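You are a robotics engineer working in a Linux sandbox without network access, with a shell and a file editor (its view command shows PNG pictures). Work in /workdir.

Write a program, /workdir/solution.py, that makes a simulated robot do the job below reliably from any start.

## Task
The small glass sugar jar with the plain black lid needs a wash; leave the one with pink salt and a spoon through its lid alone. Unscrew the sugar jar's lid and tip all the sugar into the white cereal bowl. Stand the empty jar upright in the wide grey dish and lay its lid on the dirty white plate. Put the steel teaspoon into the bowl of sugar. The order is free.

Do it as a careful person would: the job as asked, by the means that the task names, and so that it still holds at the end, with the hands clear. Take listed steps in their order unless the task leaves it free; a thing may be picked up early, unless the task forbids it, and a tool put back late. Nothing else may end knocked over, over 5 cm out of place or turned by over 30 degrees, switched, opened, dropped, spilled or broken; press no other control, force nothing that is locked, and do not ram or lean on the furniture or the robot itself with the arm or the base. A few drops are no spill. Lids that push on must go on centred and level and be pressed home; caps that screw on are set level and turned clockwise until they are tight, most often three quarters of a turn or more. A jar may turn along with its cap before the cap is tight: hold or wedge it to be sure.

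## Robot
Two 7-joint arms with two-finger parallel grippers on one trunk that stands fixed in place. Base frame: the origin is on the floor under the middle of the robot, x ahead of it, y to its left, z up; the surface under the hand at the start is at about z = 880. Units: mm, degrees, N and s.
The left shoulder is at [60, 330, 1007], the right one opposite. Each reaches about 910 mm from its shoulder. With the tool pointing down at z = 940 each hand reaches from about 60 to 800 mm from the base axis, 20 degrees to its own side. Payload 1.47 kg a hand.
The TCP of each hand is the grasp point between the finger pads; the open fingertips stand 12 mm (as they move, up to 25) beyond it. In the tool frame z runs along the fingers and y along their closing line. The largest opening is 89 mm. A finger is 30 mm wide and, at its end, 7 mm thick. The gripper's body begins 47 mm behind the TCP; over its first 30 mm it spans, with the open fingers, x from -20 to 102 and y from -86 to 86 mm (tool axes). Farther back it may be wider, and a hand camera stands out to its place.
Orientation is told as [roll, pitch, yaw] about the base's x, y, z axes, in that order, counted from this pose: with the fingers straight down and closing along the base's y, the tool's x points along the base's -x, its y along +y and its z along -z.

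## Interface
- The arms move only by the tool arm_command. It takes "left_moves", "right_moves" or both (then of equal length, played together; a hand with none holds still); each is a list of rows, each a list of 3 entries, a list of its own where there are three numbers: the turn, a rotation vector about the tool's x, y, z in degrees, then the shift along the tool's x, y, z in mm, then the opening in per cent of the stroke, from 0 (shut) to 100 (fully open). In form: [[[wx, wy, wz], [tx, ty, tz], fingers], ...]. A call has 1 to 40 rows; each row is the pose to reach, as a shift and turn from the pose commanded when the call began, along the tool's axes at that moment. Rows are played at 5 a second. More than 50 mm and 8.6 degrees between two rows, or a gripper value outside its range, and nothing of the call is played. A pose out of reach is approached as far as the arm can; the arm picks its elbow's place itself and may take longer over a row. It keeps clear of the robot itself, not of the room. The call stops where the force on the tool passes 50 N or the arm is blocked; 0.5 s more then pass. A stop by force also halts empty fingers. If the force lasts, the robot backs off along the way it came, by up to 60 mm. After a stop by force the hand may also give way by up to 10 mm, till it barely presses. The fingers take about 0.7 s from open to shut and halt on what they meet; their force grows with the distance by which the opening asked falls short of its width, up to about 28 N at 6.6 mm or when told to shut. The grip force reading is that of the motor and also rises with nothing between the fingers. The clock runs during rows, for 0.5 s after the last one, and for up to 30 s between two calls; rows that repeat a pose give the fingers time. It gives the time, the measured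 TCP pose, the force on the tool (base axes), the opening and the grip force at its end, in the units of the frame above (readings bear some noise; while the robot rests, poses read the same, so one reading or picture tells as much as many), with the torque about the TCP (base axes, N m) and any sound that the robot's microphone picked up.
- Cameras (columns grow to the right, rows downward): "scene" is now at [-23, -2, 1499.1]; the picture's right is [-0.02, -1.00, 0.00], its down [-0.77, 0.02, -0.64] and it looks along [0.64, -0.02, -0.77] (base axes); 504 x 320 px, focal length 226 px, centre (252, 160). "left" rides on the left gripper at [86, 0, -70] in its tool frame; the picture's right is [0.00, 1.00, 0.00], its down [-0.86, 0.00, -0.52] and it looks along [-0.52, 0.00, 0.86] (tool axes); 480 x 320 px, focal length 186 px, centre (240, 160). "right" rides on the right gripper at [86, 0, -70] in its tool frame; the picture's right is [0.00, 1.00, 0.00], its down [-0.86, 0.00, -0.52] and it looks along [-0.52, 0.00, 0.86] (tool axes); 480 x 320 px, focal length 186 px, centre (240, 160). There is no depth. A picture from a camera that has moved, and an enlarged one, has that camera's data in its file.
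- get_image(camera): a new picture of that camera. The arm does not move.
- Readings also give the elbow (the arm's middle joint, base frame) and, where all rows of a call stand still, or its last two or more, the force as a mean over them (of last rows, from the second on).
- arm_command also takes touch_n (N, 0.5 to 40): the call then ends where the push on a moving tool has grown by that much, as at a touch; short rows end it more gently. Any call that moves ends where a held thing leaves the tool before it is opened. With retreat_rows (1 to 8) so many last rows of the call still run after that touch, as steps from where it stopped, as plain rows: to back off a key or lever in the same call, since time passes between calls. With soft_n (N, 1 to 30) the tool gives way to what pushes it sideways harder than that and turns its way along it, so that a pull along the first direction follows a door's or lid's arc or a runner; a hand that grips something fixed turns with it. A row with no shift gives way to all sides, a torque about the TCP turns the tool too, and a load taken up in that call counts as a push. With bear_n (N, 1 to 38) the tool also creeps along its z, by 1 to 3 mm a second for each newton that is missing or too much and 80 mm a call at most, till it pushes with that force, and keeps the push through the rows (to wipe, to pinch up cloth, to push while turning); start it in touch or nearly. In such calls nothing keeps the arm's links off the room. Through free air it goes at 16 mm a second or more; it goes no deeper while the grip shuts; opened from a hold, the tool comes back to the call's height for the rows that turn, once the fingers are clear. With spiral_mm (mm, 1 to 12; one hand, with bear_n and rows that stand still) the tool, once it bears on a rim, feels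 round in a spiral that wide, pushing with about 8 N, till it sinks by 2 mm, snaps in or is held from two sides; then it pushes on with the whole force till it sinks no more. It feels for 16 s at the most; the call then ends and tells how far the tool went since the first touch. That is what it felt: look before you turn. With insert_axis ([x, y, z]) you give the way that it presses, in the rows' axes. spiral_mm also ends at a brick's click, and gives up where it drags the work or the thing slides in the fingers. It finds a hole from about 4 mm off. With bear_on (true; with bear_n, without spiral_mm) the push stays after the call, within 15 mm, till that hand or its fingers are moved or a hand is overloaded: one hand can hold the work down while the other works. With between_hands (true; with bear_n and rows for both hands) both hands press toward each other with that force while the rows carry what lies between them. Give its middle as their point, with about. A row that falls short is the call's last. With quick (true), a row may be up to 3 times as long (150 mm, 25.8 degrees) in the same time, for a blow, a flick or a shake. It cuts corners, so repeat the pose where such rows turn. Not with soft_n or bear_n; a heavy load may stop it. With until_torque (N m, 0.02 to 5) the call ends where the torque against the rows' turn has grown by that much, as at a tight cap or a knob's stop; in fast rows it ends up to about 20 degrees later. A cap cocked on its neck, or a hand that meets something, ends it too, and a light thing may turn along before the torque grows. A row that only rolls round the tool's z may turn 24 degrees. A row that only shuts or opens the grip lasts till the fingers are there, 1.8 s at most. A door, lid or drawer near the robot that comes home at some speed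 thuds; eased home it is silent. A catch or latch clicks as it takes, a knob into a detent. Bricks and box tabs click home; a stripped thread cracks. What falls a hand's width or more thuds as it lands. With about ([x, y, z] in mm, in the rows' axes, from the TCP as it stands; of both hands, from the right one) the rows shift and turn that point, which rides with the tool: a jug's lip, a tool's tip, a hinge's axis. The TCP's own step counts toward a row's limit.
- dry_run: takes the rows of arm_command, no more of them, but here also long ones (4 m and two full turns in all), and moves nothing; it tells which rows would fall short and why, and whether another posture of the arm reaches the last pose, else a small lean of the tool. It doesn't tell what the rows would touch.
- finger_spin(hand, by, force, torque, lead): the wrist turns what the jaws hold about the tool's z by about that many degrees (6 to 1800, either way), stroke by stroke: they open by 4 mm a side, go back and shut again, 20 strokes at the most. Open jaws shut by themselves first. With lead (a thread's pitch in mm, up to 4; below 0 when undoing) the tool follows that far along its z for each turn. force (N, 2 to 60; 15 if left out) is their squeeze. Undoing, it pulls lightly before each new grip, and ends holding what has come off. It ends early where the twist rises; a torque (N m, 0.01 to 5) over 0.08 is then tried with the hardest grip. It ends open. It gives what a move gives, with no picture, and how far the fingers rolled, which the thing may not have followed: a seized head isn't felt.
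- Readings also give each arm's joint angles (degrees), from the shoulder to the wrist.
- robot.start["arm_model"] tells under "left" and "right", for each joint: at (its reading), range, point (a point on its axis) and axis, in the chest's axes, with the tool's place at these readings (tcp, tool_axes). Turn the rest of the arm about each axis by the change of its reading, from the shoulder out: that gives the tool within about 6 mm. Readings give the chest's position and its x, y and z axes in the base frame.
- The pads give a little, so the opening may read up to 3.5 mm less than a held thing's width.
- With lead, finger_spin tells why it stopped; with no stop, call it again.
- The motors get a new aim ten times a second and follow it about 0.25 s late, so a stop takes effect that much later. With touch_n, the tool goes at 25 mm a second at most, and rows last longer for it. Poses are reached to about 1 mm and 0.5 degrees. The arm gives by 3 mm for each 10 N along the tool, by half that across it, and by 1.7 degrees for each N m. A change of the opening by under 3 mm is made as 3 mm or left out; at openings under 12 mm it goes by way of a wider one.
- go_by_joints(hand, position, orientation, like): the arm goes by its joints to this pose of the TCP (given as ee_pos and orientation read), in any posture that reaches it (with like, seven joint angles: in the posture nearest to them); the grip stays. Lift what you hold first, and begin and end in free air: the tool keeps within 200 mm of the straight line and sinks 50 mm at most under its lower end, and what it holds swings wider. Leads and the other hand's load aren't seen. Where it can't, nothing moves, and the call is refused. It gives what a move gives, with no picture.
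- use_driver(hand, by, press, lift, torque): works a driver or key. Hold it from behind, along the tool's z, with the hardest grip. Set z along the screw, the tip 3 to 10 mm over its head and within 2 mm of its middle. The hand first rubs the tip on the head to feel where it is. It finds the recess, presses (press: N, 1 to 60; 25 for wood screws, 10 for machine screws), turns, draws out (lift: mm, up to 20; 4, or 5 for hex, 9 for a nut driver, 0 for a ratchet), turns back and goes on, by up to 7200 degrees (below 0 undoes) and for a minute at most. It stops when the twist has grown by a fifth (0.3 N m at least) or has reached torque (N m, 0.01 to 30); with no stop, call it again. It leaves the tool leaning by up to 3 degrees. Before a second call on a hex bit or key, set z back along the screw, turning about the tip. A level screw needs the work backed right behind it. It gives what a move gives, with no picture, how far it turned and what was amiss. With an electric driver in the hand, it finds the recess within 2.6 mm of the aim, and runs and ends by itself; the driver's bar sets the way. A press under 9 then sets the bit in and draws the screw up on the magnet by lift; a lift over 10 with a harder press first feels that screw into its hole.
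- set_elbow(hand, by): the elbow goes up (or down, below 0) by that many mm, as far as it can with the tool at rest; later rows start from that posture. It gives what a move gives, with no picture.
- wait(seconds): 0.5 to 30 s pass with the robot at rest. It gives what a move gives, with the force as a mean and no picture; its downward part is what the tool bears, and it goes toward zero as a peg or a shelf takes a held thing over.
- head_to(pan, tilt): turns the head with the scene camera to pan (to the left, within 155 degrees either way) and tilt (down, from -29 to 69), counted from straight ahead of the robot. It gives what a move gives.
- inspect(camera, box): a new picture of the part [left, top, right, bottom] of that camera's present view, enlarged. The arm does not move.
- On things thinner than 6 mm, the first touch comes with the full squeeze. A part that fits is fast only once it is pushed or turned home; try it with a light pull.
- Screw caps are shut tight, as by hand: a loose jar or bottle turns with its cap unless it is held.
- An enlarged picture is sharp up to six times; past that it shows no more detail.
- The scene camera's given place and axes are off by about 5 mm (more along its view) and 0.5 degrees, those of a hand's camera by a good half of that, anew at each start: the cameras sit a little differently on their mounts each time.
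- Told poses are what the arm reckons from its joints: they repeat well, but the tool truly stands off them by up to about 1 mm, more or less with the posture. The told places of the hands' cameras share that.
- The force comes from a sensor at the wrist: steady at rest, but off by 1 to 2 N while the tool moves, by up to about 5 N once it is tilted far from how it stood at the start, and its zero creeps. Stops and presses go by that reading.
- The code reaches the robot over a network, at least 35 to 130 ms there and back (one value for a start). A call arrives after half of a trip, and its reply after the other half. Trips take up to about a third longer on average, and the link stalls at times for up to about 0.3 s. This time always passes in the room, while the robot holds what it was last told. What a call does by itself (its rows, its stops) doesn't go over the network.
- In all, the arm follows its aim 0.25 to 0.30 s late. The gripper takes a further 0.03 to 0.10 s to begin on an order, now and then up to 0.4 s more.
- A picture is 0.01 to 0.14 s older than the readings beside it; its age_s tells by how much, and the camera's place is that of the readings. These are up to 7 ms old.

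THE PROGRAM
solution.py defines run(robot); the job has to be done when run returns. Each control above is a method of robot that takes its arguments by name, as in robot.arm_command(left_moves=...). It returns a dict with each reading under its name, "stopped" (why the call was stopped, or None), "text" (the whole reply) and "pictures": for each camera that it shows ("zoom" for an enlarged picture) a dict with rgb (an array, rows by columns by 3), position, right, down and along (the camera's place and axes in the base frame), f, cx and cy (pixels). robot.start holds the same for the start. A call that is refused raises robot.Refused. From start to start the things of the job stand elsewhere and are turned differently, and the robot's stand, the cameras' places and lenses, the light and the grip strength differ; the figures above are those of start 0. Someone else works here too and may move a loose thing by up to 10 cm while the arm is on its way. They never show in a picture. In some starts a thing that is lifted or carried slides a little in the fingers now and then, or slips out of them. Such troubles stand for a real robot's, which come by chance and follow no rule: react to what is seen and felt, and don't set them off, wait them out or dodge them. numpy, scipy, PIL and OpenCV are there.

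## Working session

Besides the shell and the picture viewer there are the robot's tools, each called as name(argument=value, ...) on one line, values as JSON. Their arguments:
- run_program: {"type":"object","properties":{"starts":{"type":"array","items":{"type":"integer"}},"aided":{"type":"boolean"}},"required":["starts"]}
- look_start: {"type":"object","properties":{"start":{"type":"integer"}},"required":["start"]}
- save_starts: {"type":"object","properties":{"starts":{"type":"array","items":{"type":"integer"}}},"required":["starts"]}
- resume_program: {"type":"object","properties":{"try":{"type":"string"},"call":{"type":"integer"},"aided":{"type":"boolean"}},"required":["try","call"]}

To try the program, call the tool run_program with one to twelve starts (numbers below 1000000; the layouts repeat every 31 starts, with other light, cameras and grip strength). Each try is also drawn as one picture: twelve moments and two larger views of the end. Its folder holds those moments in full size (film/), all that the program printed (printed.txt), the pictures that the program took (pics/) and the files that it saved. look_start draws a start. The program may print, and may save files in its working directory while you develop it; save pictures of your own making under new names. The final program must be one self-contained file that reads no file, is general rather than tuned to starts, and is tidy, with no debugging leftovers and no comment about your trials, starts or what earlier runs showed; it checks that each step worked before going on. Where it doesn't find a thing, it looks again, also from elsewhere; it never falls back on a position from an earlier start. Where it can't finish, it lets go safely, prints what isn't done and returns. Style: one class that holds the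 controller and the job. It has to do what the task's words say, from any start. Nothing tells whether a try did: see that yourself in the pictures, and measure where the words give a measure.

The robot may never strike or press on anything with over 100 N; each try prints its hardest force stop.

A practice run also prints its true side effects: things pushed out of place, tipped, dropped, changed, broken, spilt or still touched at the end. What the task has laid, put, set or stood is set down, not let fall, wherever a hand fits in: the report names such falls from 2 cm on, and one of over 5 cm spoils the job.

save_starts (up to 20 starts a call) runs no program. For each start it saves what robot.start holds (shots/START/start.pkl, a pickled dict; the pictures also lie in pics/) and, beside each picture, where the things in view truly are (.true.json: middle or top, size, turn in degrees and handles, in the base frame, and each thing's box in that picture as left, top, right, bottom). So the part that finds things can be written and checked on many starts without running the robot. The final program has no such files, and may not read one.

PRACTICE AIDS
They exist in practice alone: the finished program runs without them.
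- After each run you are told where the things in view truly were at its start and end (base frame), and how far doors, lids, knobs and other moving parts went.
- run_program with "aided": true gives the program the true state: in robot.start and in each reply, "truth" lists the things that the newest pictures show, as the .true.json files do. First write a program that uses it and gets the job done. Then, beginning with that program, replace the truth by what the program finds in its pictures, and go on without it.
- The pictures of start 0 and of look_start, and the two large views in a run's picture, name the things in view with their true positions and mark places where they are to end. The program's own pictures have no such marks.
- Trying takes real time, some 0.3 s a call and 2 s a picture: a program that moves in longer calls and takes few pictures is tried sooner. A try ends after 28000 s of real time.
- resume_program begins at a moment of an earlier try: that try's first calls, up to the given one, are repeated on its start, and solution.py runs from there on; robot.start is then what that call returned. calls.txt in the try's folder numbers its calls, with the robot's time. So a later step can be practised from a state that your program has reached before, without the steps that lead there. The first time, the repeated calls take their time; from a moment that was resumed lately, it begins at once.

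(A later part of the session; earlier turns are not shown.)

```bash
cd /workdir && ls -la . src dev && cat src/a_head.py src/b_model.py
```

```text
.:
total 80
drwxr-xr-x  8 agent agent  4096 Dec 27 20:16 .
drwxr-xr-x 22 root  root   4096 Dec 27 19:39 ..
drwxr-xr-x  2 agent agent  4096 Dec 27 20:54 dev
drwxr-xr-x  2 agent agent  4096 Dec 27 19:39 pics
drwxr-xr-x 48 agent agent  4096 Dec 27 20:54 runs
drwxr-xr-x 42 agent agent  4096 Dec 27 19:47 shots
-rw-r--r--  1 agent agent 41817 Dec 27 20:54 solution.py
drwxr-xr-x  2 agent agent  4096 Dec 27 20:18 src
drwxr-xr-x  3 agent agent  4096 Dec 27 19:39 start0

dev:
total 100
drwxr-xr-x 2 agent agent 4096 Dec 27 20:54 .
drwxr-xr-x 8 agent agent 4096 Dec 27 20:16 ..
-rw-r--r-- 1 agent agent 2267 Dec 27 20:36 aid.py
-rw-r--r-- 1 agent agent 4061 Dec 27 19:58 base.py
-rw-r--r-- 1 agent agent  229 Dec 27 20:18 build.py
-rw-r--r-- 1 agent agent 1118 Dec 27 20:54 carve_run.py
-rw-r--r-- 1 agent agent  625 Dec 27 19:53 cmp.py
-rw-r--r-- 1 agent agent  637 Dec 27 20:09 data.py
-rw-r--r-- 1 agent agent 1431 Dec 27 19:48 e1.py
-rw-r--r-- 1 agent agent 1771 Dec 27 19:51 e2.py
-rw-r--r-- 1 agent agent 1411 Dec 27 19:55 e3.py
-rw-r--r-- 1 agent agent 3068 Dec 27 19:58 e4.py
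-rw-r--r-- 1 agent agent 1629 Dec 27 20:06 e5.py
-rw-r--r-- 1 agent agent 1650 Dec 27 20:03 e6.py
-rwxr-xr-x 1 agent agent  203 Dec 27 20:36 ev.sh
-rw-r--r-- 1 agent agent 2426 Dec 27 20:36 fake.py
-rw-r--r-- 1 agent agent 1663 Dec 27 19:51 kin.py
-rw-r--r-- 1 agent agent 1549 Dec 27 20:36 log.py
-rw-r--r-- 1 agent agent  713 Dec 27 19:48 mont.py
-rw-r--r-- 1 agent agent 1566 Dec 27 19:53 rect.py
-rw-r--r-- 1 agent agent  794 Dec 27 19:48 summ.py
-rw-r--r-- 1 agent agent  778 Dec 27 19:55 t1.py
-rw-r--r-- 1 agent agent  650 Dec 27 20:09 t2.py
-rw-r--r-- 1 agent agent  403 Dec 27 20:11 t3.py
-rw-r--r-- 1 agent agent  434 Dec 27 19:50 v.py

src:
total 56
drwxr-xr-x 2 agent agent  4096 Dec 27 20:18 .
drwxr-xr-x 8 agent agent  4096 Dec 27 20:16 ..
-rw-r--r-- 1 agent agent  4808 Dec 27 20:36 a_head.py
-rw-r--r-- 1 agent agent 10889 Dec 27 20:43 b_model.py
-rw-r--r-- 1 agent agent  5084 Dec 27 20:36 c_move.py
-rw-r--r-- 1 agent agent     0 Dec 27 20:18 d_see.py
-rw-r--r-- 1 agent agent 19916 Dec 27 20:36 e_job.py
"""Empty the sugar jar into the cereal bowl, then put jar, lid and teaspoon in their places.

One hand holds the jar from the side while the other unscrews the lid from above. Every move is
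first rehearsed on a model of the arms. Lengths are in mm and angles in degrees.
"""
from contextlib import suppress
from types import SimpleNamespace

import cv2
import numpy as np
from scipy import ndimage
from scipy.spatial.transform import Rotation

HANDS = ("left", "right")
OTHER = {"left": "right", "right": "left"}
SIDE = {"left": 1, "right": -1}
UP = np.array([0.0, 0.0, 1.0])
TOOL_DOWN = np.diag([-1.0, 1.0, -1.0])
COUNTER = 880.0
STROKE = 89.0

# Round things: radius of the floor, radius and height of the rim, height of the floor.
SHAPES = {
    "bowl": (40, 75, 68, 9),
    "dish": (50, 115, 45, 6),
    "plate": (60, 100, 20, 6),
    "jar": (0, 34, 111, 111),
    "lid": (0, 34, 20, 20),
}
JAR_WIDTH, JAR_HEIGHT, LID_TOP = 66.0, 105.0, 111.0
LID_GRIP = 19.0
THREAD_PITCH = 3.0
SPOON_GRIP, SPOON_OPENING = 12.0, 30.0

# Side grips on the jar (pitch of the hand, height over the foot). The low one leaves room for the
# other hand on the lid; the high one keeps the hand over the rims of bowl and dish.
LOW_GRIP, HIGH_GRIP = (10.0, 56.0), (18.0, 76.0)
CARRY_GRIPS = (HIGH_GRIP, (40.0, 76.0))
JAR_DEPTH = 4.0
LIFT = 22.0

# The robot as balls (x, y, z, radius). Those of a finger count y from its pad.
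FINGER_BALLS = np.array([(9, 4, 12, 7), (-9, 4, 12, 7), (0, 9, -12, 15), (0, 22, -42, 16), (0, 30, -62, 15)], float)
HAND_BALLS = np.array([(3, 27, -72, 27), (3, -27, -72, 27), (0, 14, -110, 39), (0, -14, -110, 39), (0, 0, -150, 45),
                       (-44, 0, -97, 18), (-44, 0, -113, 18), (93, 0, -85, 23), (62, 0, -108, 17),
                       (0, 0, -195, 41), (0, 0, -240, 42), (0, 0, -270, 42)], float)
ARM_RADII = np.array([55, 55, 52, 50, 50, 55, 68, 62, 62, 62], float)
TRUNK_BALLS = np.array([(-70, 0, z, 85) for z in range(950, 1451, 100)] + [(-40, 0, 1500, 100)], float)
JOINT_LOW = np.array([-155, -45, -155, 38, -155, -77, -155], float)
JOINT_HIGH = np.array([155, 100, 155, 160, 155, 138, 155], float)
GOOD, BEARABLE = 12.0, 45.0


def turn(vector):
    """Rotation matrices of rotation vectors."""
    return Rotation.from_rotvec(vector, degrees=True).as_matrix()


def turn_between(start, end):
    """Rotation vectors, in base axes, that take one orientation to the other."""
    step = end @ np.swapaxes(start, -1, -2)
    sine = (step[..., [2, 0, 1], [1, 2, 0]] - step[..., [1, 2, 0], [2, 0, 1]]) / 2
    size = np.linalg.norm(sine, axis=-1, keepdims=True) + 1e-12
    cosine = (np.trace(step, axis1=-2, axis2=-1)[..., None] - 1) / 2
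    return sine / size * np.degrees(np.arctan2(size, cosine))


def along(length, direction=UP):
    """Vectors of the given lengths in a direction."""
    return np.asarray(length, float)[..., None] * direction


def level(heading):
    """Horizontal unit vectors."""
    angle = np.radians(heading)
    return np.stack([np.cos(angle), np.sin(angle), np.zeros_like(angle)], -1)


def bearing(vector):
    """Heading of vectors, seen from above."""
    return np.degrees(np.arctan2(vector[..., 1], vector[..., 0]))


def facing(heading, pitch, roll=0.0):
    """Tool orientation with the fingers along a heading, pitched down, and the camera on top."""
    return (turn(along(heading)) @ turn(along(pitch - 90, np.array([0, 1, 0]))) @ TOOL_DOWN
            @ turn(along(180 + roll)))


def apart(one, other):
    """Horizontal distance."""
    return np.linalg.norm((one - other)[..., :2], axis=-1)


def between(start, end, step, angle):
    """Poses that lead straight from one pose to another in steps no larger than given."""
    shift, spin = end[0] - start[0], turn_between(start[1], end[1])
    count = int(np.ceil(max(np.linalg.norm(shift, axis=-1).max() / step,
                            np.linalg.norm(spin, axis=-1).max() / angle, 1)))
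    return [(start[0] + shift * k / count, turn(spin * k / count) @ start[1]) for k in range(1, count + 1)]


def cheapest(options):
    return min(options, key=lambda option: option.cost)


class Job:
    """Controls both arms and does the job. A step that goes wrong raises RuntimeError."""

    def __init__(self, robot):
        self.robot = robot
        self.state = dict(robot.start)
        self.random = np.random.default_rng(0)
        self.arms = {hand: self.arm_model(hand) for hand in HANDS}
        self.aim = {hand: self.pose(hand) for hand in HANDS}
        self.opening = {hand: STROKE for hand in HANDS}
        self.held = {hand: None for hand in HANDS}
        self.ahead = robot.start["head pan, tilt"][0]
        self.at = {}
        self.refused = []
        self.spoon_heading = 0.0
        self.room = self.came_from = None
        self.opened = self.poured = False

    # ------------------------------------------------------------------ model of the arms

    def arm_model(self, hand):
        model = self.state["arm_model"][hand]
        axes, chest = np.array(self.state["chest axes"]).T, np.array(self.state["chest position"])
        spin = np.array(model["axis"]) @ axes.T
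        spin /= np.linalg.norm(spin, axis=1, keepdims=True)
        return SimpleNamespace(zero=np.array(model["at"]), range=np.array(model["range"]), axes=spin,
                               points=np.array(model["point"]) @ axes.T + chest,
                               cross=np.array([np.cross(np.eye(3), axis) for axis in spin]),
                               tcp=axes @ model["tcp"] + chest, tool=axes @ np.array(model["tool_axes"]).T)

    def forward(self, hand, joints):
        """TCP, tool axes, joint points and joint axes for each row of joint angles."""
        arm = self.arms[hand]
        angles = np.radians(np.atleast_2d(joints) - arm.zero)[..., None, None]
        spin, shift = np.tile(np.eye(3), (len(angles), 1, 1)), 0.0
        points, axes = np.empty((2, len(angles), 7, 3))
        for j, cross in enumerate(arm.cross):
            points[:, j], axes[:, j] = spin @ arm.points[j] + shift, spin @ arm.axes[j]
            spin = spin @ (np.eye(3) + np.sin(angles[:, j]) * cross + (1 - np.cos(angles[:, j])) * (cross @ cross))
            shift = points[:, j] - spin @ arm.points[j]
        return spin @ arm.tcp + shift, spin @ arm.tool, points, axes

    def inverse(self, hand, joints, pose, steps):
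        """Go toward a pose with the least joint motion, as the arm does in its rows."""
        limits = self.arms[hand].range
        for _ in range(steps):
            tcp, tool, points, axes = self.forward(hand, joints)
            error = np.c_[pose[0] - tcp, 250 * np.radians(turn_between(tool, pose[1]))]
            jacobian = np.concatenate([np.cross(axes, tcp[:, None] - points), 250 * axes], 2)
            normal = jacobian.transpose(0, 2, 1) @ jacobian + 150 * np.eye(6)
            change = np.degrees(jacobian @ np.linalg.solve(normal, error[..., None]))[..., 0]
            change /= np.maximum(1, np.abs(change).max(1, keepdims=True) / 25)
            joints = np.clip(joints + change, limits[:, 0] + 3, limits[:, 1] - 3)
        return joints

    def balls(self, hand, joints, opening, load=None):
        """Centres and radii of the balls that stand for arm, hand, fingers and load, in that order."""
        tcp, tool, points, axes = self.forward(hand, joints)
        finger = FINGER_BALLS + (0, opening / 2, 0, 0)
        local = np.vstack([HAND_BALLS, finger, finger * (1, -1, 1, 1)] + ([load.balls] if load else []))
        shoulder, upper, elbow, wrist = (points[:, j] for j in (0, 2, 3, 5))
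        forearm = axes[:, 4] * np.sum(axes[:, 4] * (wrist - elbow), 1, keepdims=True)
        arm = [wrist - share * forearm for share in (0, 0.2, 0.4, 0.6, 0.8, 1)] + [elbow]
        arm += [shoulder + share * (upper - shoulder) for share in (0.9, 0.6, 0.3)]
        centres = np.concatenate([np.stack(arm, 1), tcp[:, None] + local[:, :3] @ tool.transpose(0, 2, 1)], 1)
        return centres, np.r_[ARM_RADII, local[:, 3]]

    def crowding(self, hand, joints, opening, load=None, touch=(), partner=None, margin=10):
        """Cost of postures: for joints near their limits and for coming near things or the robot.

        touch names what the fingers are meant to come near. partner is the posture that the other
        arm will have, if not its present one.
        """
        centres, radii = self.balls(hand, joints, opening, load)
        index = np.arange(len(radii))
        in_arm, in_fingers = index < len(ARM_RADII), index >= len(ARM_RADII) + len(HAND_BALLS)
        margin = np.maximum(margin, 18 * in_arm)
        height = centres[..., 2] - COUNTER

        def squeeze(gap, name=None):
            depth = np.maximum(0, 1 - (gap - radii) / margin)
            return 20 * np.sum(depth ** 2 * ~(in_fingers & (name in touch)), 1)

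        cost = np.sum((np.maximum(0, np.maximum(JOINT_LOW - joints, joints - JOINT_HIGH)) / 3) ** 2, -1)
        cost = cost + squeeze(height, "counter")
        for name, place in self.at.items():
            if name in SHAPES and not (load and name == load.name):
                floor, rim, top, bottom = SHAPES[name]
                out, over = apart(centres, place), centres[..., 2] - place[2]
                share = np.clip((out - floor) / (rim - floor), 0, 1)
                wall = (over - bottom - (top - bottom) * share) * np.cos(np.arctan2(top - bottom, rim - floor))
                edge = np.hypot(out - rim, np.maximum(0, over - top))
                cost += squeeze(np.where((out < rim) & (over < top + rim - out), np.minimum(wall, edge), edge), name)
        if self.room is not None:
            cost += np.minimum(0.3 * squeeze(self.room(centres)), 0.5 * BEARABLE)

        other = OTHER[hand]
        others, sizes = self.balls(other, self.joints(other) if partner is None else partner, STROKE)
        bases = [(*self.arms[side].points[0] - along(drop), 72) for side in HANDS for drop in (0, 100)]
        body = np.vstack([np.c_[others[0], sizes], TRUNK_BALLS, bases])
        gaps = np.sqrt(np.maximum(0, np.sum(centres ** 2, -1)[..., None] - 2 * centres @ body[:, :3].T
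                                  + np.sum(body[:, :3] ** 2, -1))) - body[:, 3]
        gaps[:, len(ARM_RADII) - 3:len(ARM_RADII), -len(bases):] = np.inf
        gaps[:, ~in_arm, len(ARM_RADII):len(sizes)] += 25
        return cost + squeeze(gaps.min(2) - 25)

    def plan(self, hand, script, ranges, touch=(), opening=STROKE, near=None, load=None, partner=None):
        """Search for the values of a script, and the posture, with which the arm best follows it.

        script(*values) gives key poses and a cost of its own. The arm comes from the posture near.
        With a load, the way there is planned too: low over the counter, so that little can happen
        if the load slips. The plan has a cost, the values, the posture at each key pose, and the
        functions way() and poses(), which give the poses for things as they then stand.
        """
        near = self.joints(hand) if near is None else near
        origin = [part[0] for part in self.forward(hand, near)[:2]]

        def course(*values):
            if load is None:
                poses, cost = script(*values)
                return [], poses, cost
            poses, cost = script(*values[:-2])
            return self.way(origin, poses[0], *values[-2:]), poses, cost + (values[-2] / 50) ** 2 + (values[-1] / 100) ** 2

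        low, high = np.array(ranges + ([(0, 140), (-160, 160)] if load else []), float).T
        count, best = 900, None
        values = self.random.uniform(low, high, (count, len(low)))
        if load:
            joints = near + self.random.normal(size=(count, 7)) * self.random.uniform(0, 50, (count, 1))
        else:
            joints = self.random.uniform((-60, -40, -110, 50, -130, -70, -130), (60, 80, 110, 140, 130, 110, 130), (count, 7))
            joints[:, 0] -= SIDE[hand] * self.toward(hand, script(*values.T)[0][0][0])
            joints[:60] = near
        for spread in (0.5, 0.25, 0.1, 0):
            way, poses, cost = course(*values.T)
            path = way + poses
            joints = self.inverse(hand, joints, path[0], 16 if best is None else 6)
            cost = cost + np.sum(((joints - near) / (40 if load else 100)) ** 2, 1) + np.sum((joints[:, ::2] / 150) ** 2, 1)
            keys, worst = [], 0.0
            for index, (last, key) in enumerate(zip(path[:1] + path, path)):
                for pose in between(last, key, 60, 22):
                    before, joints = joints, self.inverse(hand, joints, pose, 2)
                    tcp, tool = self.forward(hand, joints)[:2]
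                    miss = np.linalg.norm(np.c_[tcp - pose[0], 4 * turn_between(tool, pose[1])], axis=1)
                    jerk = np.maximum(0, np.abs(joints - before).max(1) - 28)
                    crowd = self.crowding(hand, joints, opening, load, touch if index > len(way) else (), partner)
                    worst = np.maximum(worst, crowd + np.maximum(0, miss - 2) ** 2 + (jerk / 3) ** 2)
                keys.append(joints)
            cost += worst
            for other_hand, posture in self.refused:
                cost += 2 * BEARABLE * (other_hand == hand) * (np.abs(keys[-1] - posture).max(1) < 15)
            order = np.argsort(cost)[:20]
            if best is None or cost[order[0]] < best.cost:
                best = SimpleNamespace(hand=hand, cost=cost[order[0]], values=values[order[0]], first=keys[0][order[0]],
                                       keys=[key[order[0]] for key in keys[len(way):]])
            parents = np.repeat(order, 10)
            joints = keys[0][parents] + spread * 60 * self.random.normal(size=(len(parents), 7))
            values = values[parents] + spread * (high - low) / 4 * self.random.normal(size=(len(parents), len(low)))
            values = np.clip(values, low, high)
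        best.way, best.poses = (lambda: course(*best.values)[0]), (lambda: course(*best.values)[1])
        return best

    @staticmethod
    def way(start, end, rise, bend):
        """Poses on the way from start to end, risen over the start and bent aside by so many mm."""
        begin = start[0] + along(rise)
        finish = end[0] + along(np.maximum(0, begin[..., 2] - end[0][..., 2]))
        middle = (begin + finish) / 2 + along(bend * np.minimum(1, apart(begin, finish) / 200), level(bearing(finish - begin) + 90))
        halfway = turn(turn_between(start[1], end[1]) / 2) @ start[1]
        return [tuple(start), (begin, start[1]), (middle, halfway), (finish, end[1])]

    def route(self, hand, goal):
        """Postures that lead to the goal through free air."""
        start, shares = self.joints(hand), np.linspace(0, 1, 7)[1:, None]

        def cost(vias):
            ends = np.concatenate([np.tile(start, (len(vias), 1, 1)), vias, np.tile(goal, (len(vias), 1, 1))], 1)
            legs = np.diff(ends, axis=1)
            joints = (ends[:, :-1, None] + shares * legs[:, :, None]).reshape(-1, 7)
            each = self.crowding(hand, joints, self.opening[hand], margin=30)
            return each.reshape(len(vias), -1).mean(1) + np.sum(legs ** 2, (1, 2)) / 4000

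        vias = start + np.array([[1 / 3], [2 / 3]]) * (goal - start)
        if self.held[hand] or cost(vias[None])[0] < 0.5 + np.sum((goal - start) ** 2) / 12000:
            return [goal]
        for spread in (35, 30, 25, 20, 15, 12, 10, 8, 6, 4):
            trials = vias + spread * (self.random.normal(size=(120, 1, 7)) + 0.6 * self.random.normal(size=(120, 2, 7)))
            trials = np.concatenate([vias[None], np.clip(trials, JOINT_LOW, JOINT_HIGH)])
            vias = trials[np.argmin(cost(trials))]
        return [*vias, goal]
```

```bash
cd /workdir && cat src/c_move.py src/e_job.py
```

```text
    # ------------------------------------------------------------------ moving

    def note(self, reply):
        self.state.update(reply)
        return reply

    def pose(self, hand):
        tool = Rotation.from_euler("xyz", self.state[f"{hand}_orientation"], degrees=True).as_matrix() @ TOOL_DOWN
        return np.array(self.state[f"{hand}_ee_pos"]), tool

    def joints(self, hand):
        return np.array(self.state[f"{hand}_joint angles"])

    def force(self, hand):
        return np.array(self.state[f"{hand}_ft_force"])

    def travel(self, hand, goal):
        """Go to a posture by the joints, in short steps so that the arm keeps to the planned way."""
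        for _ in range(4):
            if np.abs(goal - self.joints(hand)).max() < 4:
                return
            if all(self.swing(hand, via) for via in self.route(hand, goal)):
                return
        raise RuntimeError(f"the {hand} arm found no way")

    def swing(self, hand, goal):
        start = self.joints(hand)
        count = int(np.abs(goal - start).max() // (15 if self.held[hand] else 45)) + 1
        for joints in np.linspace(start, goal, count + 1)[1:]:
            tcp, tool = (part[0] for part in self.forward(hand, joints)[:2])
            angles = Rotation.from_matrix(tool @ TOOL_DOWN).as_euler("xyz", degrees=True)
            try:
                reply = self.note(self.robot.go_by_joints(hand=hand, position=tcp.tolist(), orientation=angles.tolist(),
                                                          like=joints.tolist()))
            except self.robot.Refused:
                return False
            self.settle(hand, (tcp, tool), reply)
            if reply["stopped"]:
                raise RuntimeError(f"the {hand} arm was stopped: {reply['stopped']}")
            if np.abs(joints - self.joints(hand)).max() > 12:
                return False
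        return True

    def settle(self, hand, target, reply):
        """Keep track of the commanded pose, from which rows count, and of what the hand holds."""
        tcp, tool = self.pose(hand)
        short = np.linalg.norm(tcp - target[0]) > 8 or np.linalg.norm(turn_between(tool, target[1])) > 4
        self.aim[hand] = (tcp, tool) if reply["stopped"] or short else target
        held = self.held[hand]
        if held and self.state[f"{hand}_width"] < held.width / 2:
            self.held[hand] = None
            raise RuntimeError(f"the {held.name} slipped out of the {hand} hand")
        return short

    def rows(self, hand, poses):
        origin, axes = self.aim[hand]
        return {f"{hand}_moves": [[(turn_between(axes, tool) @ axes).tolist(), ((tcp - origin) @ axes).tolist(),
                                   100 * self.opening[hand] / STROKE] for tcp, tool in poses]}

    def in_reach(self, hand, poses):
        """Ask the robot whether it could follow these poses."""
        path = [pose for last, key in zip([self.aim[hand]] + poses, poses) for pose in between(last, key, 150, 45)]
        return not any("fall short" in key for key in self.robot.dry_run(**self.rows(hand, path[:40])))

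    def move(self, hand, *poses, step=20, angle=7, touch=None):
        """Go straight from pose to pose. With touch (N) the move may end early: says if it did."""
        path = [pose for last, key in zip((self.aim[hand],) + poses, poses) for pose in between(last, key, step, angle)]
        options = {"touch_n": touch} if touch else {}
        for first in range(0, len(path), 40):
            part = path[first:first + 40]
            reply = self.note(self.robot.arm_command(**self.rows(hand, part), **options))
            short = self.settle(hand, part[-1], reply)
            if reply["stopped"] and touch:
                return True
            if reply["stopped"] or short:
                raise RuntimeError(f"the {hand} hand fell short: {reply['stopped'] or 'out of reach'}")
        return False

    def shift(self, hand, offset, **options):
        return self.move(hand, (self.aim[hand][0] + offset, self.aim[hand][1]), **options)

    def fingers(self, hand, opening):
        """Drive the fingers to an opening and give the width at which they halt."""
        self.opening[hand] = opening
        self.note(self.robot.arm_command(**{f"{hand}_moves": [[[0, 0, 0], [0, 0, 0], 100 * opening / STROKE]]}))
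        return self.state[f"{hand}_width"]

    def grip(self, hand, name, least, most):
        width = self.fingers(hand, 0.0)
        if not least < width < most:
            raise RuntimeError(f"the {hand} hand missed the {name}")
        return width

    def release(self, hand, opening=STROKE):
        self.held[hand] = None
        self.fingers(hand, opening)

    def rest_posture(self, hand, heading=None):
        """The hand high up and looking down, by default out of the way on its own side."""
        if heading is None:
            heading = SIDE[hand] * (45 + max(0, SIDE[hand] * self.ahead) / 2)
        return np.array([-SIDE[hand] * heading, -35, 0, 108, 0, 57, 0])

    def park(self, hand):
        self.travel(hand, self.rest_posture(hand))

    # ------------------------------------------------------------------ plans

    def toward(self, hand, place):
        return bearing(place - self.arms[hand].points[0])

    def jar_load(self, grip):
        """The jar as it lies in the hand: its axis and its balls, in tool axes."""
        axis = facing(0.0, grip[0])[2]
        foot = along(JAR_DEPTH) - grip[1] * axis
        edge = foot + 9 * axis + 25 * level(np.arange(0, 360, 45)) @ facing(0.0, grip[0])
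        balls = np.r_[np.c_[foot + along([40, 80], axis), [36] * 2], np.c_[edge, [10] * 8]]
        return SimpleNamespace(name="jar", grip=grip, axis=axis, width=JAR_WIDTH, balls=balls)

    def lid_load(self, width):
        return SimpleNamespace(name="lid", width=width, balls=np.c_[24 * level(np.arange(0, 360, 60)) + along(10), [12] * 6])

    def plan_side(self, hand, grip, foot, placing=False, favour=None, near=None):
        """Plan to take the jar from the side at foot(), or to stand it there."""
        def script(heading, back):
            tool = facing(heading, grip[0])
            tcp = foot() + along(grip[1]) - JAR_DEPTH * tool[..., 2]
            poses = [(tcp - along(back, level(heading)) + along(110), tool), (tcp, tool), (tcp + along(LIFT), tool)]
            cost = ((back - 60) / 40) ** 2 + (0 if favour is None else ((heading - favour) / 60) ** 4)
            return poses[::-1] if placing else poses, cost

        ahead = self.toward(hand, foot())
        ranges = [(ahead - 85, ahead + 85), (10, 80)]
        if placing:
            return self.plan(hand, script, ranges, ("jar", "counter", "dish"), near=near, load=self.jar_load(grip))
        return self.plan(hand, script, ranges, ("jar",), near=near)

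    def plan_twist(self, hand, hold):
        """Plan the strokes on the lid, with the camera turned away from the holding hand."""
        def script(first, span, back):
            last, top = np.minimum(first + span, 50), self.at["jar"] + along(LID_TOP + 0 * first)
            begin, end = facing(hold.values[0] + first, 90), facing(hold.values[0] + last, 90)
            above = top + along(100) - along(back, level(self.toward(hand, self.at["jar"])))
            poses = [(above, begin), (top + along(35), begin), (top, begin), (top, end), (top + along(40), end)]
            return poses, ((100 - last + first) / 18) ** 2 + (back / 30) ** 2

        return self.plan(hand, script, [(-50, 0), (50, 110), (0, 70)], touch=("jar",), partner=hold.keys[1])

    def plan_lid(self, hand, placing=False, **scene):
        """Plan to take the loose lid from above, or to lay it on the plate."""
        def script(heading, lean, short):
            tool = facing(heading, 90 - lean)
            tcp = place() - along(short, level(ahead))
            poses = [(tcp + along(100) - along(30, level(ahead)), tool), (tcp + along(LIFT), tool), (tcp, tool)]
            return [poses[1], poses[2], poses[1], poses[0]] if placing else poses, (lean / 5) ** 2 + (short / 8) ** 2

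        def place():
            return self.at["plate"] + along(SHAPES["plate"][3] + LID_GRIP) if placing else self.at["lid"] + along(LID_GRIP + 2)

        ahead = self.toward(hand, place())
        return self.plan(hand, script, [(ahead - 150, ahead + 150), (-14, 14), (0, 20 * placing)],
                         ("counter", "plate", "lid"), load=self.lid_load(JAR_WIDTH) if placing else None, **scene)

    def plan_pour(self, hand, **scene):
        """Plan to roll the jar over the bowl till it stands on its head."""
        load = self.jar_load(HIGH_GRIP)
        mouth = along(JAR_DEPTH) + (JAR_HEIGHT - HIGH_GRIP[1]) * load.axis

        def script(heading, way, last_pitch, drift, lift):
            poses = []
            for roll, height in ((0, 200), (50, 175), (90, 152), (112, 142), (134, 146), (156, 152), (178, 152)):
                pitch = HIGH_GRIP[0] + (last_pitch - HIGH_GRIP[0]) * max(0, roll / 90 - 1)
                tool = facing(heading + drift * roll / 180, pitch, np.where(way < 0, -roll, roll))
                place = self.at["bowl"] + along(height + lift * roll / 180) - 28 * (tool @ load.axis) * (1, 1, 0)
                poses.append((place - tool @ mouth, tool))
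            return poses, ((last_pitch + 4) / 5) ** 2 + (drift / 25) ** 2 + (lift / 15) ** 2

        ahead = self.toward(hand, self.at["bowl"])
        return self.plan(hand, script, [(ahead - 85, ahead + 85), (-1, 1), (-8, 12), (-40, 40), (0, 30)],
                         opening=JAR_WIDTH, load=load, **scene)

    def plan_pinch(self, hand, flip):
        """Plan to pinch the spoon's handle, the camera over its head (flip 0) or its end (180)."""
        def script(lean, sway):
            heading = self.spoon_heading + flip
            tool = turn(along(sway, level(heading))) @ facing(heading, 90 - lean)
            tip = self.at["spoon"] - SPOON_GRIP * level(self.spoon_heading)
            rise = 1 + 16 * np.abs(tool[..., 2, 0]) + 10 * np.abs(tool[..., 2, 1])
            tcp = tip + along(rise) - 25 * tool[..., 2]
            poses = [(tcp - 40 * tool[..., 2] + along(50), tool), (tcp, tool), (tcp + along(LIFT), tool)]
            return poses, (lean / 10) ** 2 + (sway / 4) ** 2

        return self.plan(hand, script, [(-40, 40), (-10, 10)], opening=SPOON_OPENING, touch=("counter",))

    def spoon_load(self, pinch):
        """The spoon as it lies in the hand: its axes, its head and its balls, in tool axes."""
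        tcp, tool = pinch.poses()[1]
        points = (self.at["spoon"] + along(5) + along([50, 0, -60], level(self.spoon_heading)) - tcp) @ tool
        return SimpleNamespace(name="spoon", axes=tool.T @ turn(along(self.spoon_heading)), head=points[0],
                               width=2.0, balls=np.c_[points, [14] * 3])

    def plan_dip(self, hand, load, **scene):
        """Plan to lower the spoon, head first, till it lies in the sugar and leans on the rim."""
        def script(heading, slope):
            tool = turn(along(heading)) @ turn(along(slope, np.array([0, 1, 0]))) @ load.axes.T
            tcp = self.at["bowl"] + along(SHAPES["bowl"][3] + 12) + 10 * level(heading) - tool @ load.head
            poses = [(tcp + along(70), tool), (tcp, tool), (tcp - 50 * tool[..., 2] + along(60), tool)]
            return poses, ((slope - 38) / 5) ** 2

        return self.plan(hand, script, [(-180, 180), (35, 50)], ("counter", "bowl"), SPOON_OPENING, load=load, **scene)

    def plan_unscrewing(self, foot):
        """The best way to share holding and twisting between the hands, were the jar at foot."""
        options, kept = [], self.at["jar"]
        self.at["jar"] = foot
        for holder in sorted(HANDS, key=lambda hand: -apart(self.at["plate"], self.arms[hand].points[0])):
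            turner = OTHER[holder]
            hold = self.plan_side(holder, LOW_GRIP, lambda: self.at["jar"], favour=self.toward(turner, foot))
            twist = self.plan_twist(turner, hold)
            lay = self.plan_lid(turner, placing=True, near=twist.keys[-1], partner=hold.keys[1])
            options.append(SimpleNamespace(hold=hold, cost=max(hold.cost, twist.cost, lay.cost)))
            if options[-1].cost < GOOD:
                break
        self.at["jar"] = kept
        return cheapest(options)

    def plan_carry(self, goal, grips):
        """The best hand and grip to carry the jar to goal()."""
        options = []
        for grip in grips:
            for hand in HANDS:
                take = self.plan_side(hand, grip, lambda: self.at["jar"])
                put = self.plan_side(hand, grip, goal, placing=True, near=take.keys[-1])
                options.append(SimpleNamespace(hand=hand, grip=grip, cost=max(take.cost, put.cost)))
            if cheapest(options).cost < GOOD:
                break
        return cheapest(options)

    def free_spots(self):
        """Bare places between the things on the counter, those handiest for both arms first."""
        known = np.array([place for place in self.at.values()])
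        hull = cv2.convexHull(known[:, :2].astype(np.float32))
        spots = np.array([(x, y, COUNTER) for x in range(200, 800, 20) for y in range(-500, 500, 20)
                          if cv2.pointPolygonTest(hull, (x, y), True) > -15])
        gaps = [apart(spots, place) - (SHAPES[name][1] if name in SHAPES else 70)
                for name, place in self.at.items() if name != "jar"]
        if self.room is not None:
            gaps.append(self.room(spots + along(20)) + 15)
        gap = np.min(gaps, 0)
        reach = np.array([apart(spots, self.arms[hand].points[0]) for hand in HANDS])
        cost = np.sum(((reach - 530) / 70) ** 2, 0) + (np.maximum(0, 140 - gap) / 25) ** 2
        chosen = []
        for spot in spots[np.argsort(cost)][gap[np.argsort(cost)] > 60]:
            if len(chosen) < 5 and all(apart(spot, other) > 55 for other in chosen):
                chosen.append(spot)
        return chosen

    # ------------------------------------------------------------------ handling

    def approach(self, name, planner):
        """Go to a plan's first pose and look again; plan anew if the thing is no longer there."""
        for _ in range(6):
            plan = planner()
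            if plan.cost > BEARABLE:
                raise RuntimeError(f"the {plan.hand} hand has no safe way to the {name or 'jar'}")
            self.travel(plan.hand, plan.first)
            if not self.in_reach(plan.hand, plan.way() + plan.poses()):
                self.refused.append((plan.hand, plan.keys[-1]))
                continue
            self.move(plan.hand, *plan.way()[1:], plan.poses()[0], step=25)
            if name is None or self.look_again(name, plan.hand) < 15:
                return plan
        raise RuntimeError(f"the {plan.hand} hand did not get to the {name or 'jar'}")

    def alone(self, plan):
        """Get the other arm out of a plan's way."""
        self.park(OTHER[plan.hand])
        return plan

    def hold_jar(self, hand, grip, **wishes):
        """Close a hand round the standing jar."""
        self.release(hand)
        plan = self.approach("jar", lambda: self.plan_side(hand, grip, lambda: self.at["jar"], **wishes))
        self.move(hand, *plan.poses()[:2])
        self.grip(hand, "jar", JAR_WIDTH - 6, JAR_WIDTH + 5)
        tcp, tool = self.pose(hand)
        self.at["jar"][:2] = (tcp + JAR_DEPTH * tool[:, 2])[:2]
        return plan

    def lift_jar(self, hand, grip):
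        plan = self.hold_jar(hand, grip)
        above = plan.poses()[2]
        self.held[hand], self.came_from = self.jar_load(grip), self.at.pop("jar")
        self.move(hand, above)

    def set_down(self, hand, pose):
        """Lower what a hand holds to about this pose, till it touches."""
        self.move(hand, (pose[0] + along(LIFT), pose[1]))
        return self.move(hand, (pose[0] - along(12), pose[1]), step=4, touch=3.5)

    def stand_jar(self, hand, name, foot):
        grip = self.held[hand].grip
        plan = self.approach(name, lambda: self.plan_side(hand, grip, foot, placing=True))
        _, down, away = plan.poses()
        if not self.set_down(hand, down):
            raise RuntimeError("the jar found nothing to stand on")
        self.release(hand)
        self.at["jar"] = foot().copy()
        self.move(hand, away)

    def dish_floor(self):
        return self.at["dish"] + along(SHAPES["dish"][3])

    def carry_jar(self, carry, name, foot):
        self.park(OTHER[carry.hand])
        self.lift_jar(carry.hand, carry.grip)
        self.stand_jar(carry.hand, name, foot)

    def bring_jar_near(self):
        """Give a plan for unscrewing, first moving the jar if both hands cannot work on it where it is."""
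        best = self.plan_unscrewing(self.at["jar"])
        if best.cost < 1.5 * GOOD:
            return best
        move = None
        for spot in self.free_spots():
            there = self.plan_unscrewing(spot)
            if there.cost < best.cost - 5:
                carry = self.plan_carry(spot.copy, CARRY_GRIPS)
                if carry.cost < min(best.cost, BEARABLE):
                    best, move = there, (carry, None, spot.copy)
            if best.cost < GOOD:
                break
        if move:
            self.carry_jar(*move)
        return best

    # ------------------------------------------------------------------ steps of the job

    def unscrew(self):
        shared = self.bring_jar_near()
        holder = shared.hold.hand
        turner = OTHER[holder]
        self.park(turner)
        hold = self.hold_jar(holder, LOW_GRIP, favour=self.toward(turner, self.at["jar"]), near=shared.hold.first)
        hold.keys[1] = self.joints(holder)
        twist = self.approach(None, lambda: self.plan_twist(turner, hold))
        _, near, (top, begin), (_, end), away = twist.poses()
        rise = THREAD_PITCH * turn_between(begin, end)[2] / 360
        self.move(turner, near)
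        for stroke in range(12):
            grip = top + along(min(stroke * rise, 3))
            self.move(turner, (grip, begin), step=20, angle=20)
            width = self.grip(turner, "lid", JAR_WIDTH - 4, JAR_WIDTH + 7)
            self.move(turner, (grip + along(rise), end), angle=8)
            before = self.force(turner)[2]
            self.shift(turner, along(4.5))
            if before - self.force(turner)[2] < 2.5:
                break
            self.shift(turner, along(-4.5))
            self.release(turner)
        else:
            raise RuntimeError("the lid did not come off")
        self.held[turner] = self.lid_load(width)
        self.opened = True
        self.move(turner, away, step=10)
        self.lay_lid(turner)
        self.release(holder)
        self.move(holder, hold.poses()[0])

    def lay_lid(self, hand):
        _, down, *away = self.approach("plate", lambda: self.plan_lid(hand, placing=True)).poses()
        if not self.set_down(hand, down):
            raise RuntimeError("the lid found nothing to lie on")
        self.release(hand)
        self.at["lid"] = down[0] - along(LID_GRIP)
        self.move(hand, *away)
        self.park(hand)

    def fetch_lid(self):
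        def best_grip():
            options = [self.plan_lid(hand) for hand in HANDS]
            for take in options:
                take.cost = max(take.cost, self.plan_lid(take.hand, placing=True, near=take.keys[1]).cost)
            return self.alone(cheapest(options))

        plan = self.approach("lid", best_grip)
        hand, (_, above, down) = plan.hand, plan.poses()
        self.release(hand)
        self.move(hand, above, down)
        self.held[hand] = self.lid_load(self.grip(hand, "lid", JAR_WIDTH - 4, JAR_WIDTH + 7))
        del self.at["lid"]
        self.move(hand, above)

    def fetch_open_jar(self):
        options = []
        for hand in HANDS:
            take = self.plan_side(hand, HIGH_GRIP, lambda: self.at["jar"])
            tip = self.plan_pour(hand, near=take.keys[-1])
            put = self.plan_side(hand, HIGH_GRIP, self.dish_floor, placing=True, near=tip.keys[0])
            options.append(SimpleNamespace(hand=hand, cost=max(take.cost, tip.cost) + min(put.cost, 2 * GOOD) / 3))
        self.lift_jar(self.alone(cheapest(options)).hand, HIGH_GRIP)

    def pour(self, hand):
        poses = self.approach("bowl", lambda: self.plan_pour(hand)).poses()
        self.move(hand, *poses[:3])
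        self.move(hand, *poses[3:], angle=3)
        self.shake(hand)
        self.move(hand, *poses[-2::-1])
        self.poured = True

    def put_jar_down(self, hand):
        if self.poured and self.plan_side(hand, self.held[hand].grip, self.dish_floor, placing=True).cost < 2 * GOOD:
            self.stand_jar(hand, "dish", self.dish_floor)
        else:
            self.stand_jar(hand, None, (self.free_spots() + [self.came_from])[0].copy)

    def shake(self, hand):
        tcp, tool = self.aim[hand]
        self.move(hand, *[(tcp + along(12), tool), (tcp, tool)] * 3, (tcp, tool), (tcp, tool))

    def put_jar_in_dish(self):
        self.carry_jar(self.plan_carry(self.dish_floor, CARRY_GRIPS), "dish", self.dish_floor)

    def fetch_spoon(self):
        def best_pinch():
            options = [self.plan_pinch(hand, flip) for hand in HANDS for flip in (0, 180)]
            for pinch in options:
                if pinch.cost < BEARABLE:
                    dip = self.plan_dip(pinch.hand, self.spoon_load(pinch), near=pinch.keys[-1])
                    pinch.cost = max(pinch.cost, dip.cost)
            return self.alone(cheapest(options))

        for hand in HANDS:
            self.park(hand)
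        pinch = self.approach("spoon", best_pinch)
        hand, (above, down, away) = pinch.hand, pinch.poses()
        self.release(hand, SPOON_OPENING)
        self.move(hand, above, (down[0] + along(12), down[1]))
        if self.move(hand, (down[0] - along(4), down[1]), step=3, touch=3):
            self.shift(hand, along(1.5))
        self.grip(hand, "spoon", 1.5, 14)
        self.held[hand] = self.spoon_load(pinch)
        del self.at["spoon"]
        self.move(hand, away)

    def dip_spoon(self, hand):
        above, down, away = self.approach("bowl", lambda: self.plan_dip(hand, self.held[hand])).poses()
        self.move(hand, above, (down[0] + along(20), down[1]))
        self.move(hand, down, step=4, touch=2.5)
        self.release(hand, SPOON_OPENING)
        self.at["spoon"] = self.at["bowl"].copy()
        self.move(hand, away)

    # ------------------------------------------------------------------ the whole job

    def lies_in(self, name, vessel, slack):
        return name in self.at and vessel in self.at and apart(self.at[name], self.at[vessel]) < slack

    def undone(self):
        tasks = {"the lid is not unscrewed": self.opened,
                 "the lid is not on the plate": self.lies_in("lid", "plate", 50),
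                 "the sugar is not in the bowl": self.poured,
                 "the jar is not in the dish": self.poured and self.lies_in("jar", "dish", 40),
                 "the spoon is not in the bowl": self.lies_in("spoon", "bowl", 60)}
        return [task for task, done in tasks.items() if not done]

    def next_step(self):
        for hand, held in self.held.items():
            if held and held.name == "lid":
                return self.lay_lid(hand)
            if held and held.name == "spoon":
                return self.dip_spoon(hand)
            if held:
                return self.pour(hand) if self.opened and not self.poured else self.put_jar_down(hand)
        if not self.opened:
            return self.unscrew()
        if not self.lies_in("lid", "plate", 50):
            return self.fetch_lid()
        if not self.poured:
            return self.fetch_open_jar()
        if not self.lies_in("jar", "dish", 40):
            return self.put_jar_in_dish()
        return self.fetch_spoon()

    def back_off(self):
        """Open the empty hands and draw them up and away from the counter."""
        for hand in sorted(HANDS, key=lambda hand: self.aim[hand][1][2, 2]):
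            tcp, tool = self.aim[hand]
            if self.held[hand] or tcp[2] > COUNTER + 200:
                continue
            self.release(hand, STROKE if self.state[f"{hand}_width"] > SPOON_OPENING + 5 else SPOON_OPENING)
            with suppress(RuntimeError):
                self.shift(hand, along(50) - 15 * tool[:, 2])
                self.shift(hand, along(40) - 30 * level(self.toward(hand, tcp)))

    def run(self):
        for _ in range(8):
            try:
                for hand in HANDS:
                    if not self.held[hand]:
                        self.park(hand)
                self.survey()
                if not self.undone():
                    return
                while self.undone():
                    self.next_step()
            except RuntimeError as trouble:
                print(f"Trying again: {trouble}.")
                self.back_off()


def run(robot):
    Job(robot).run()
```

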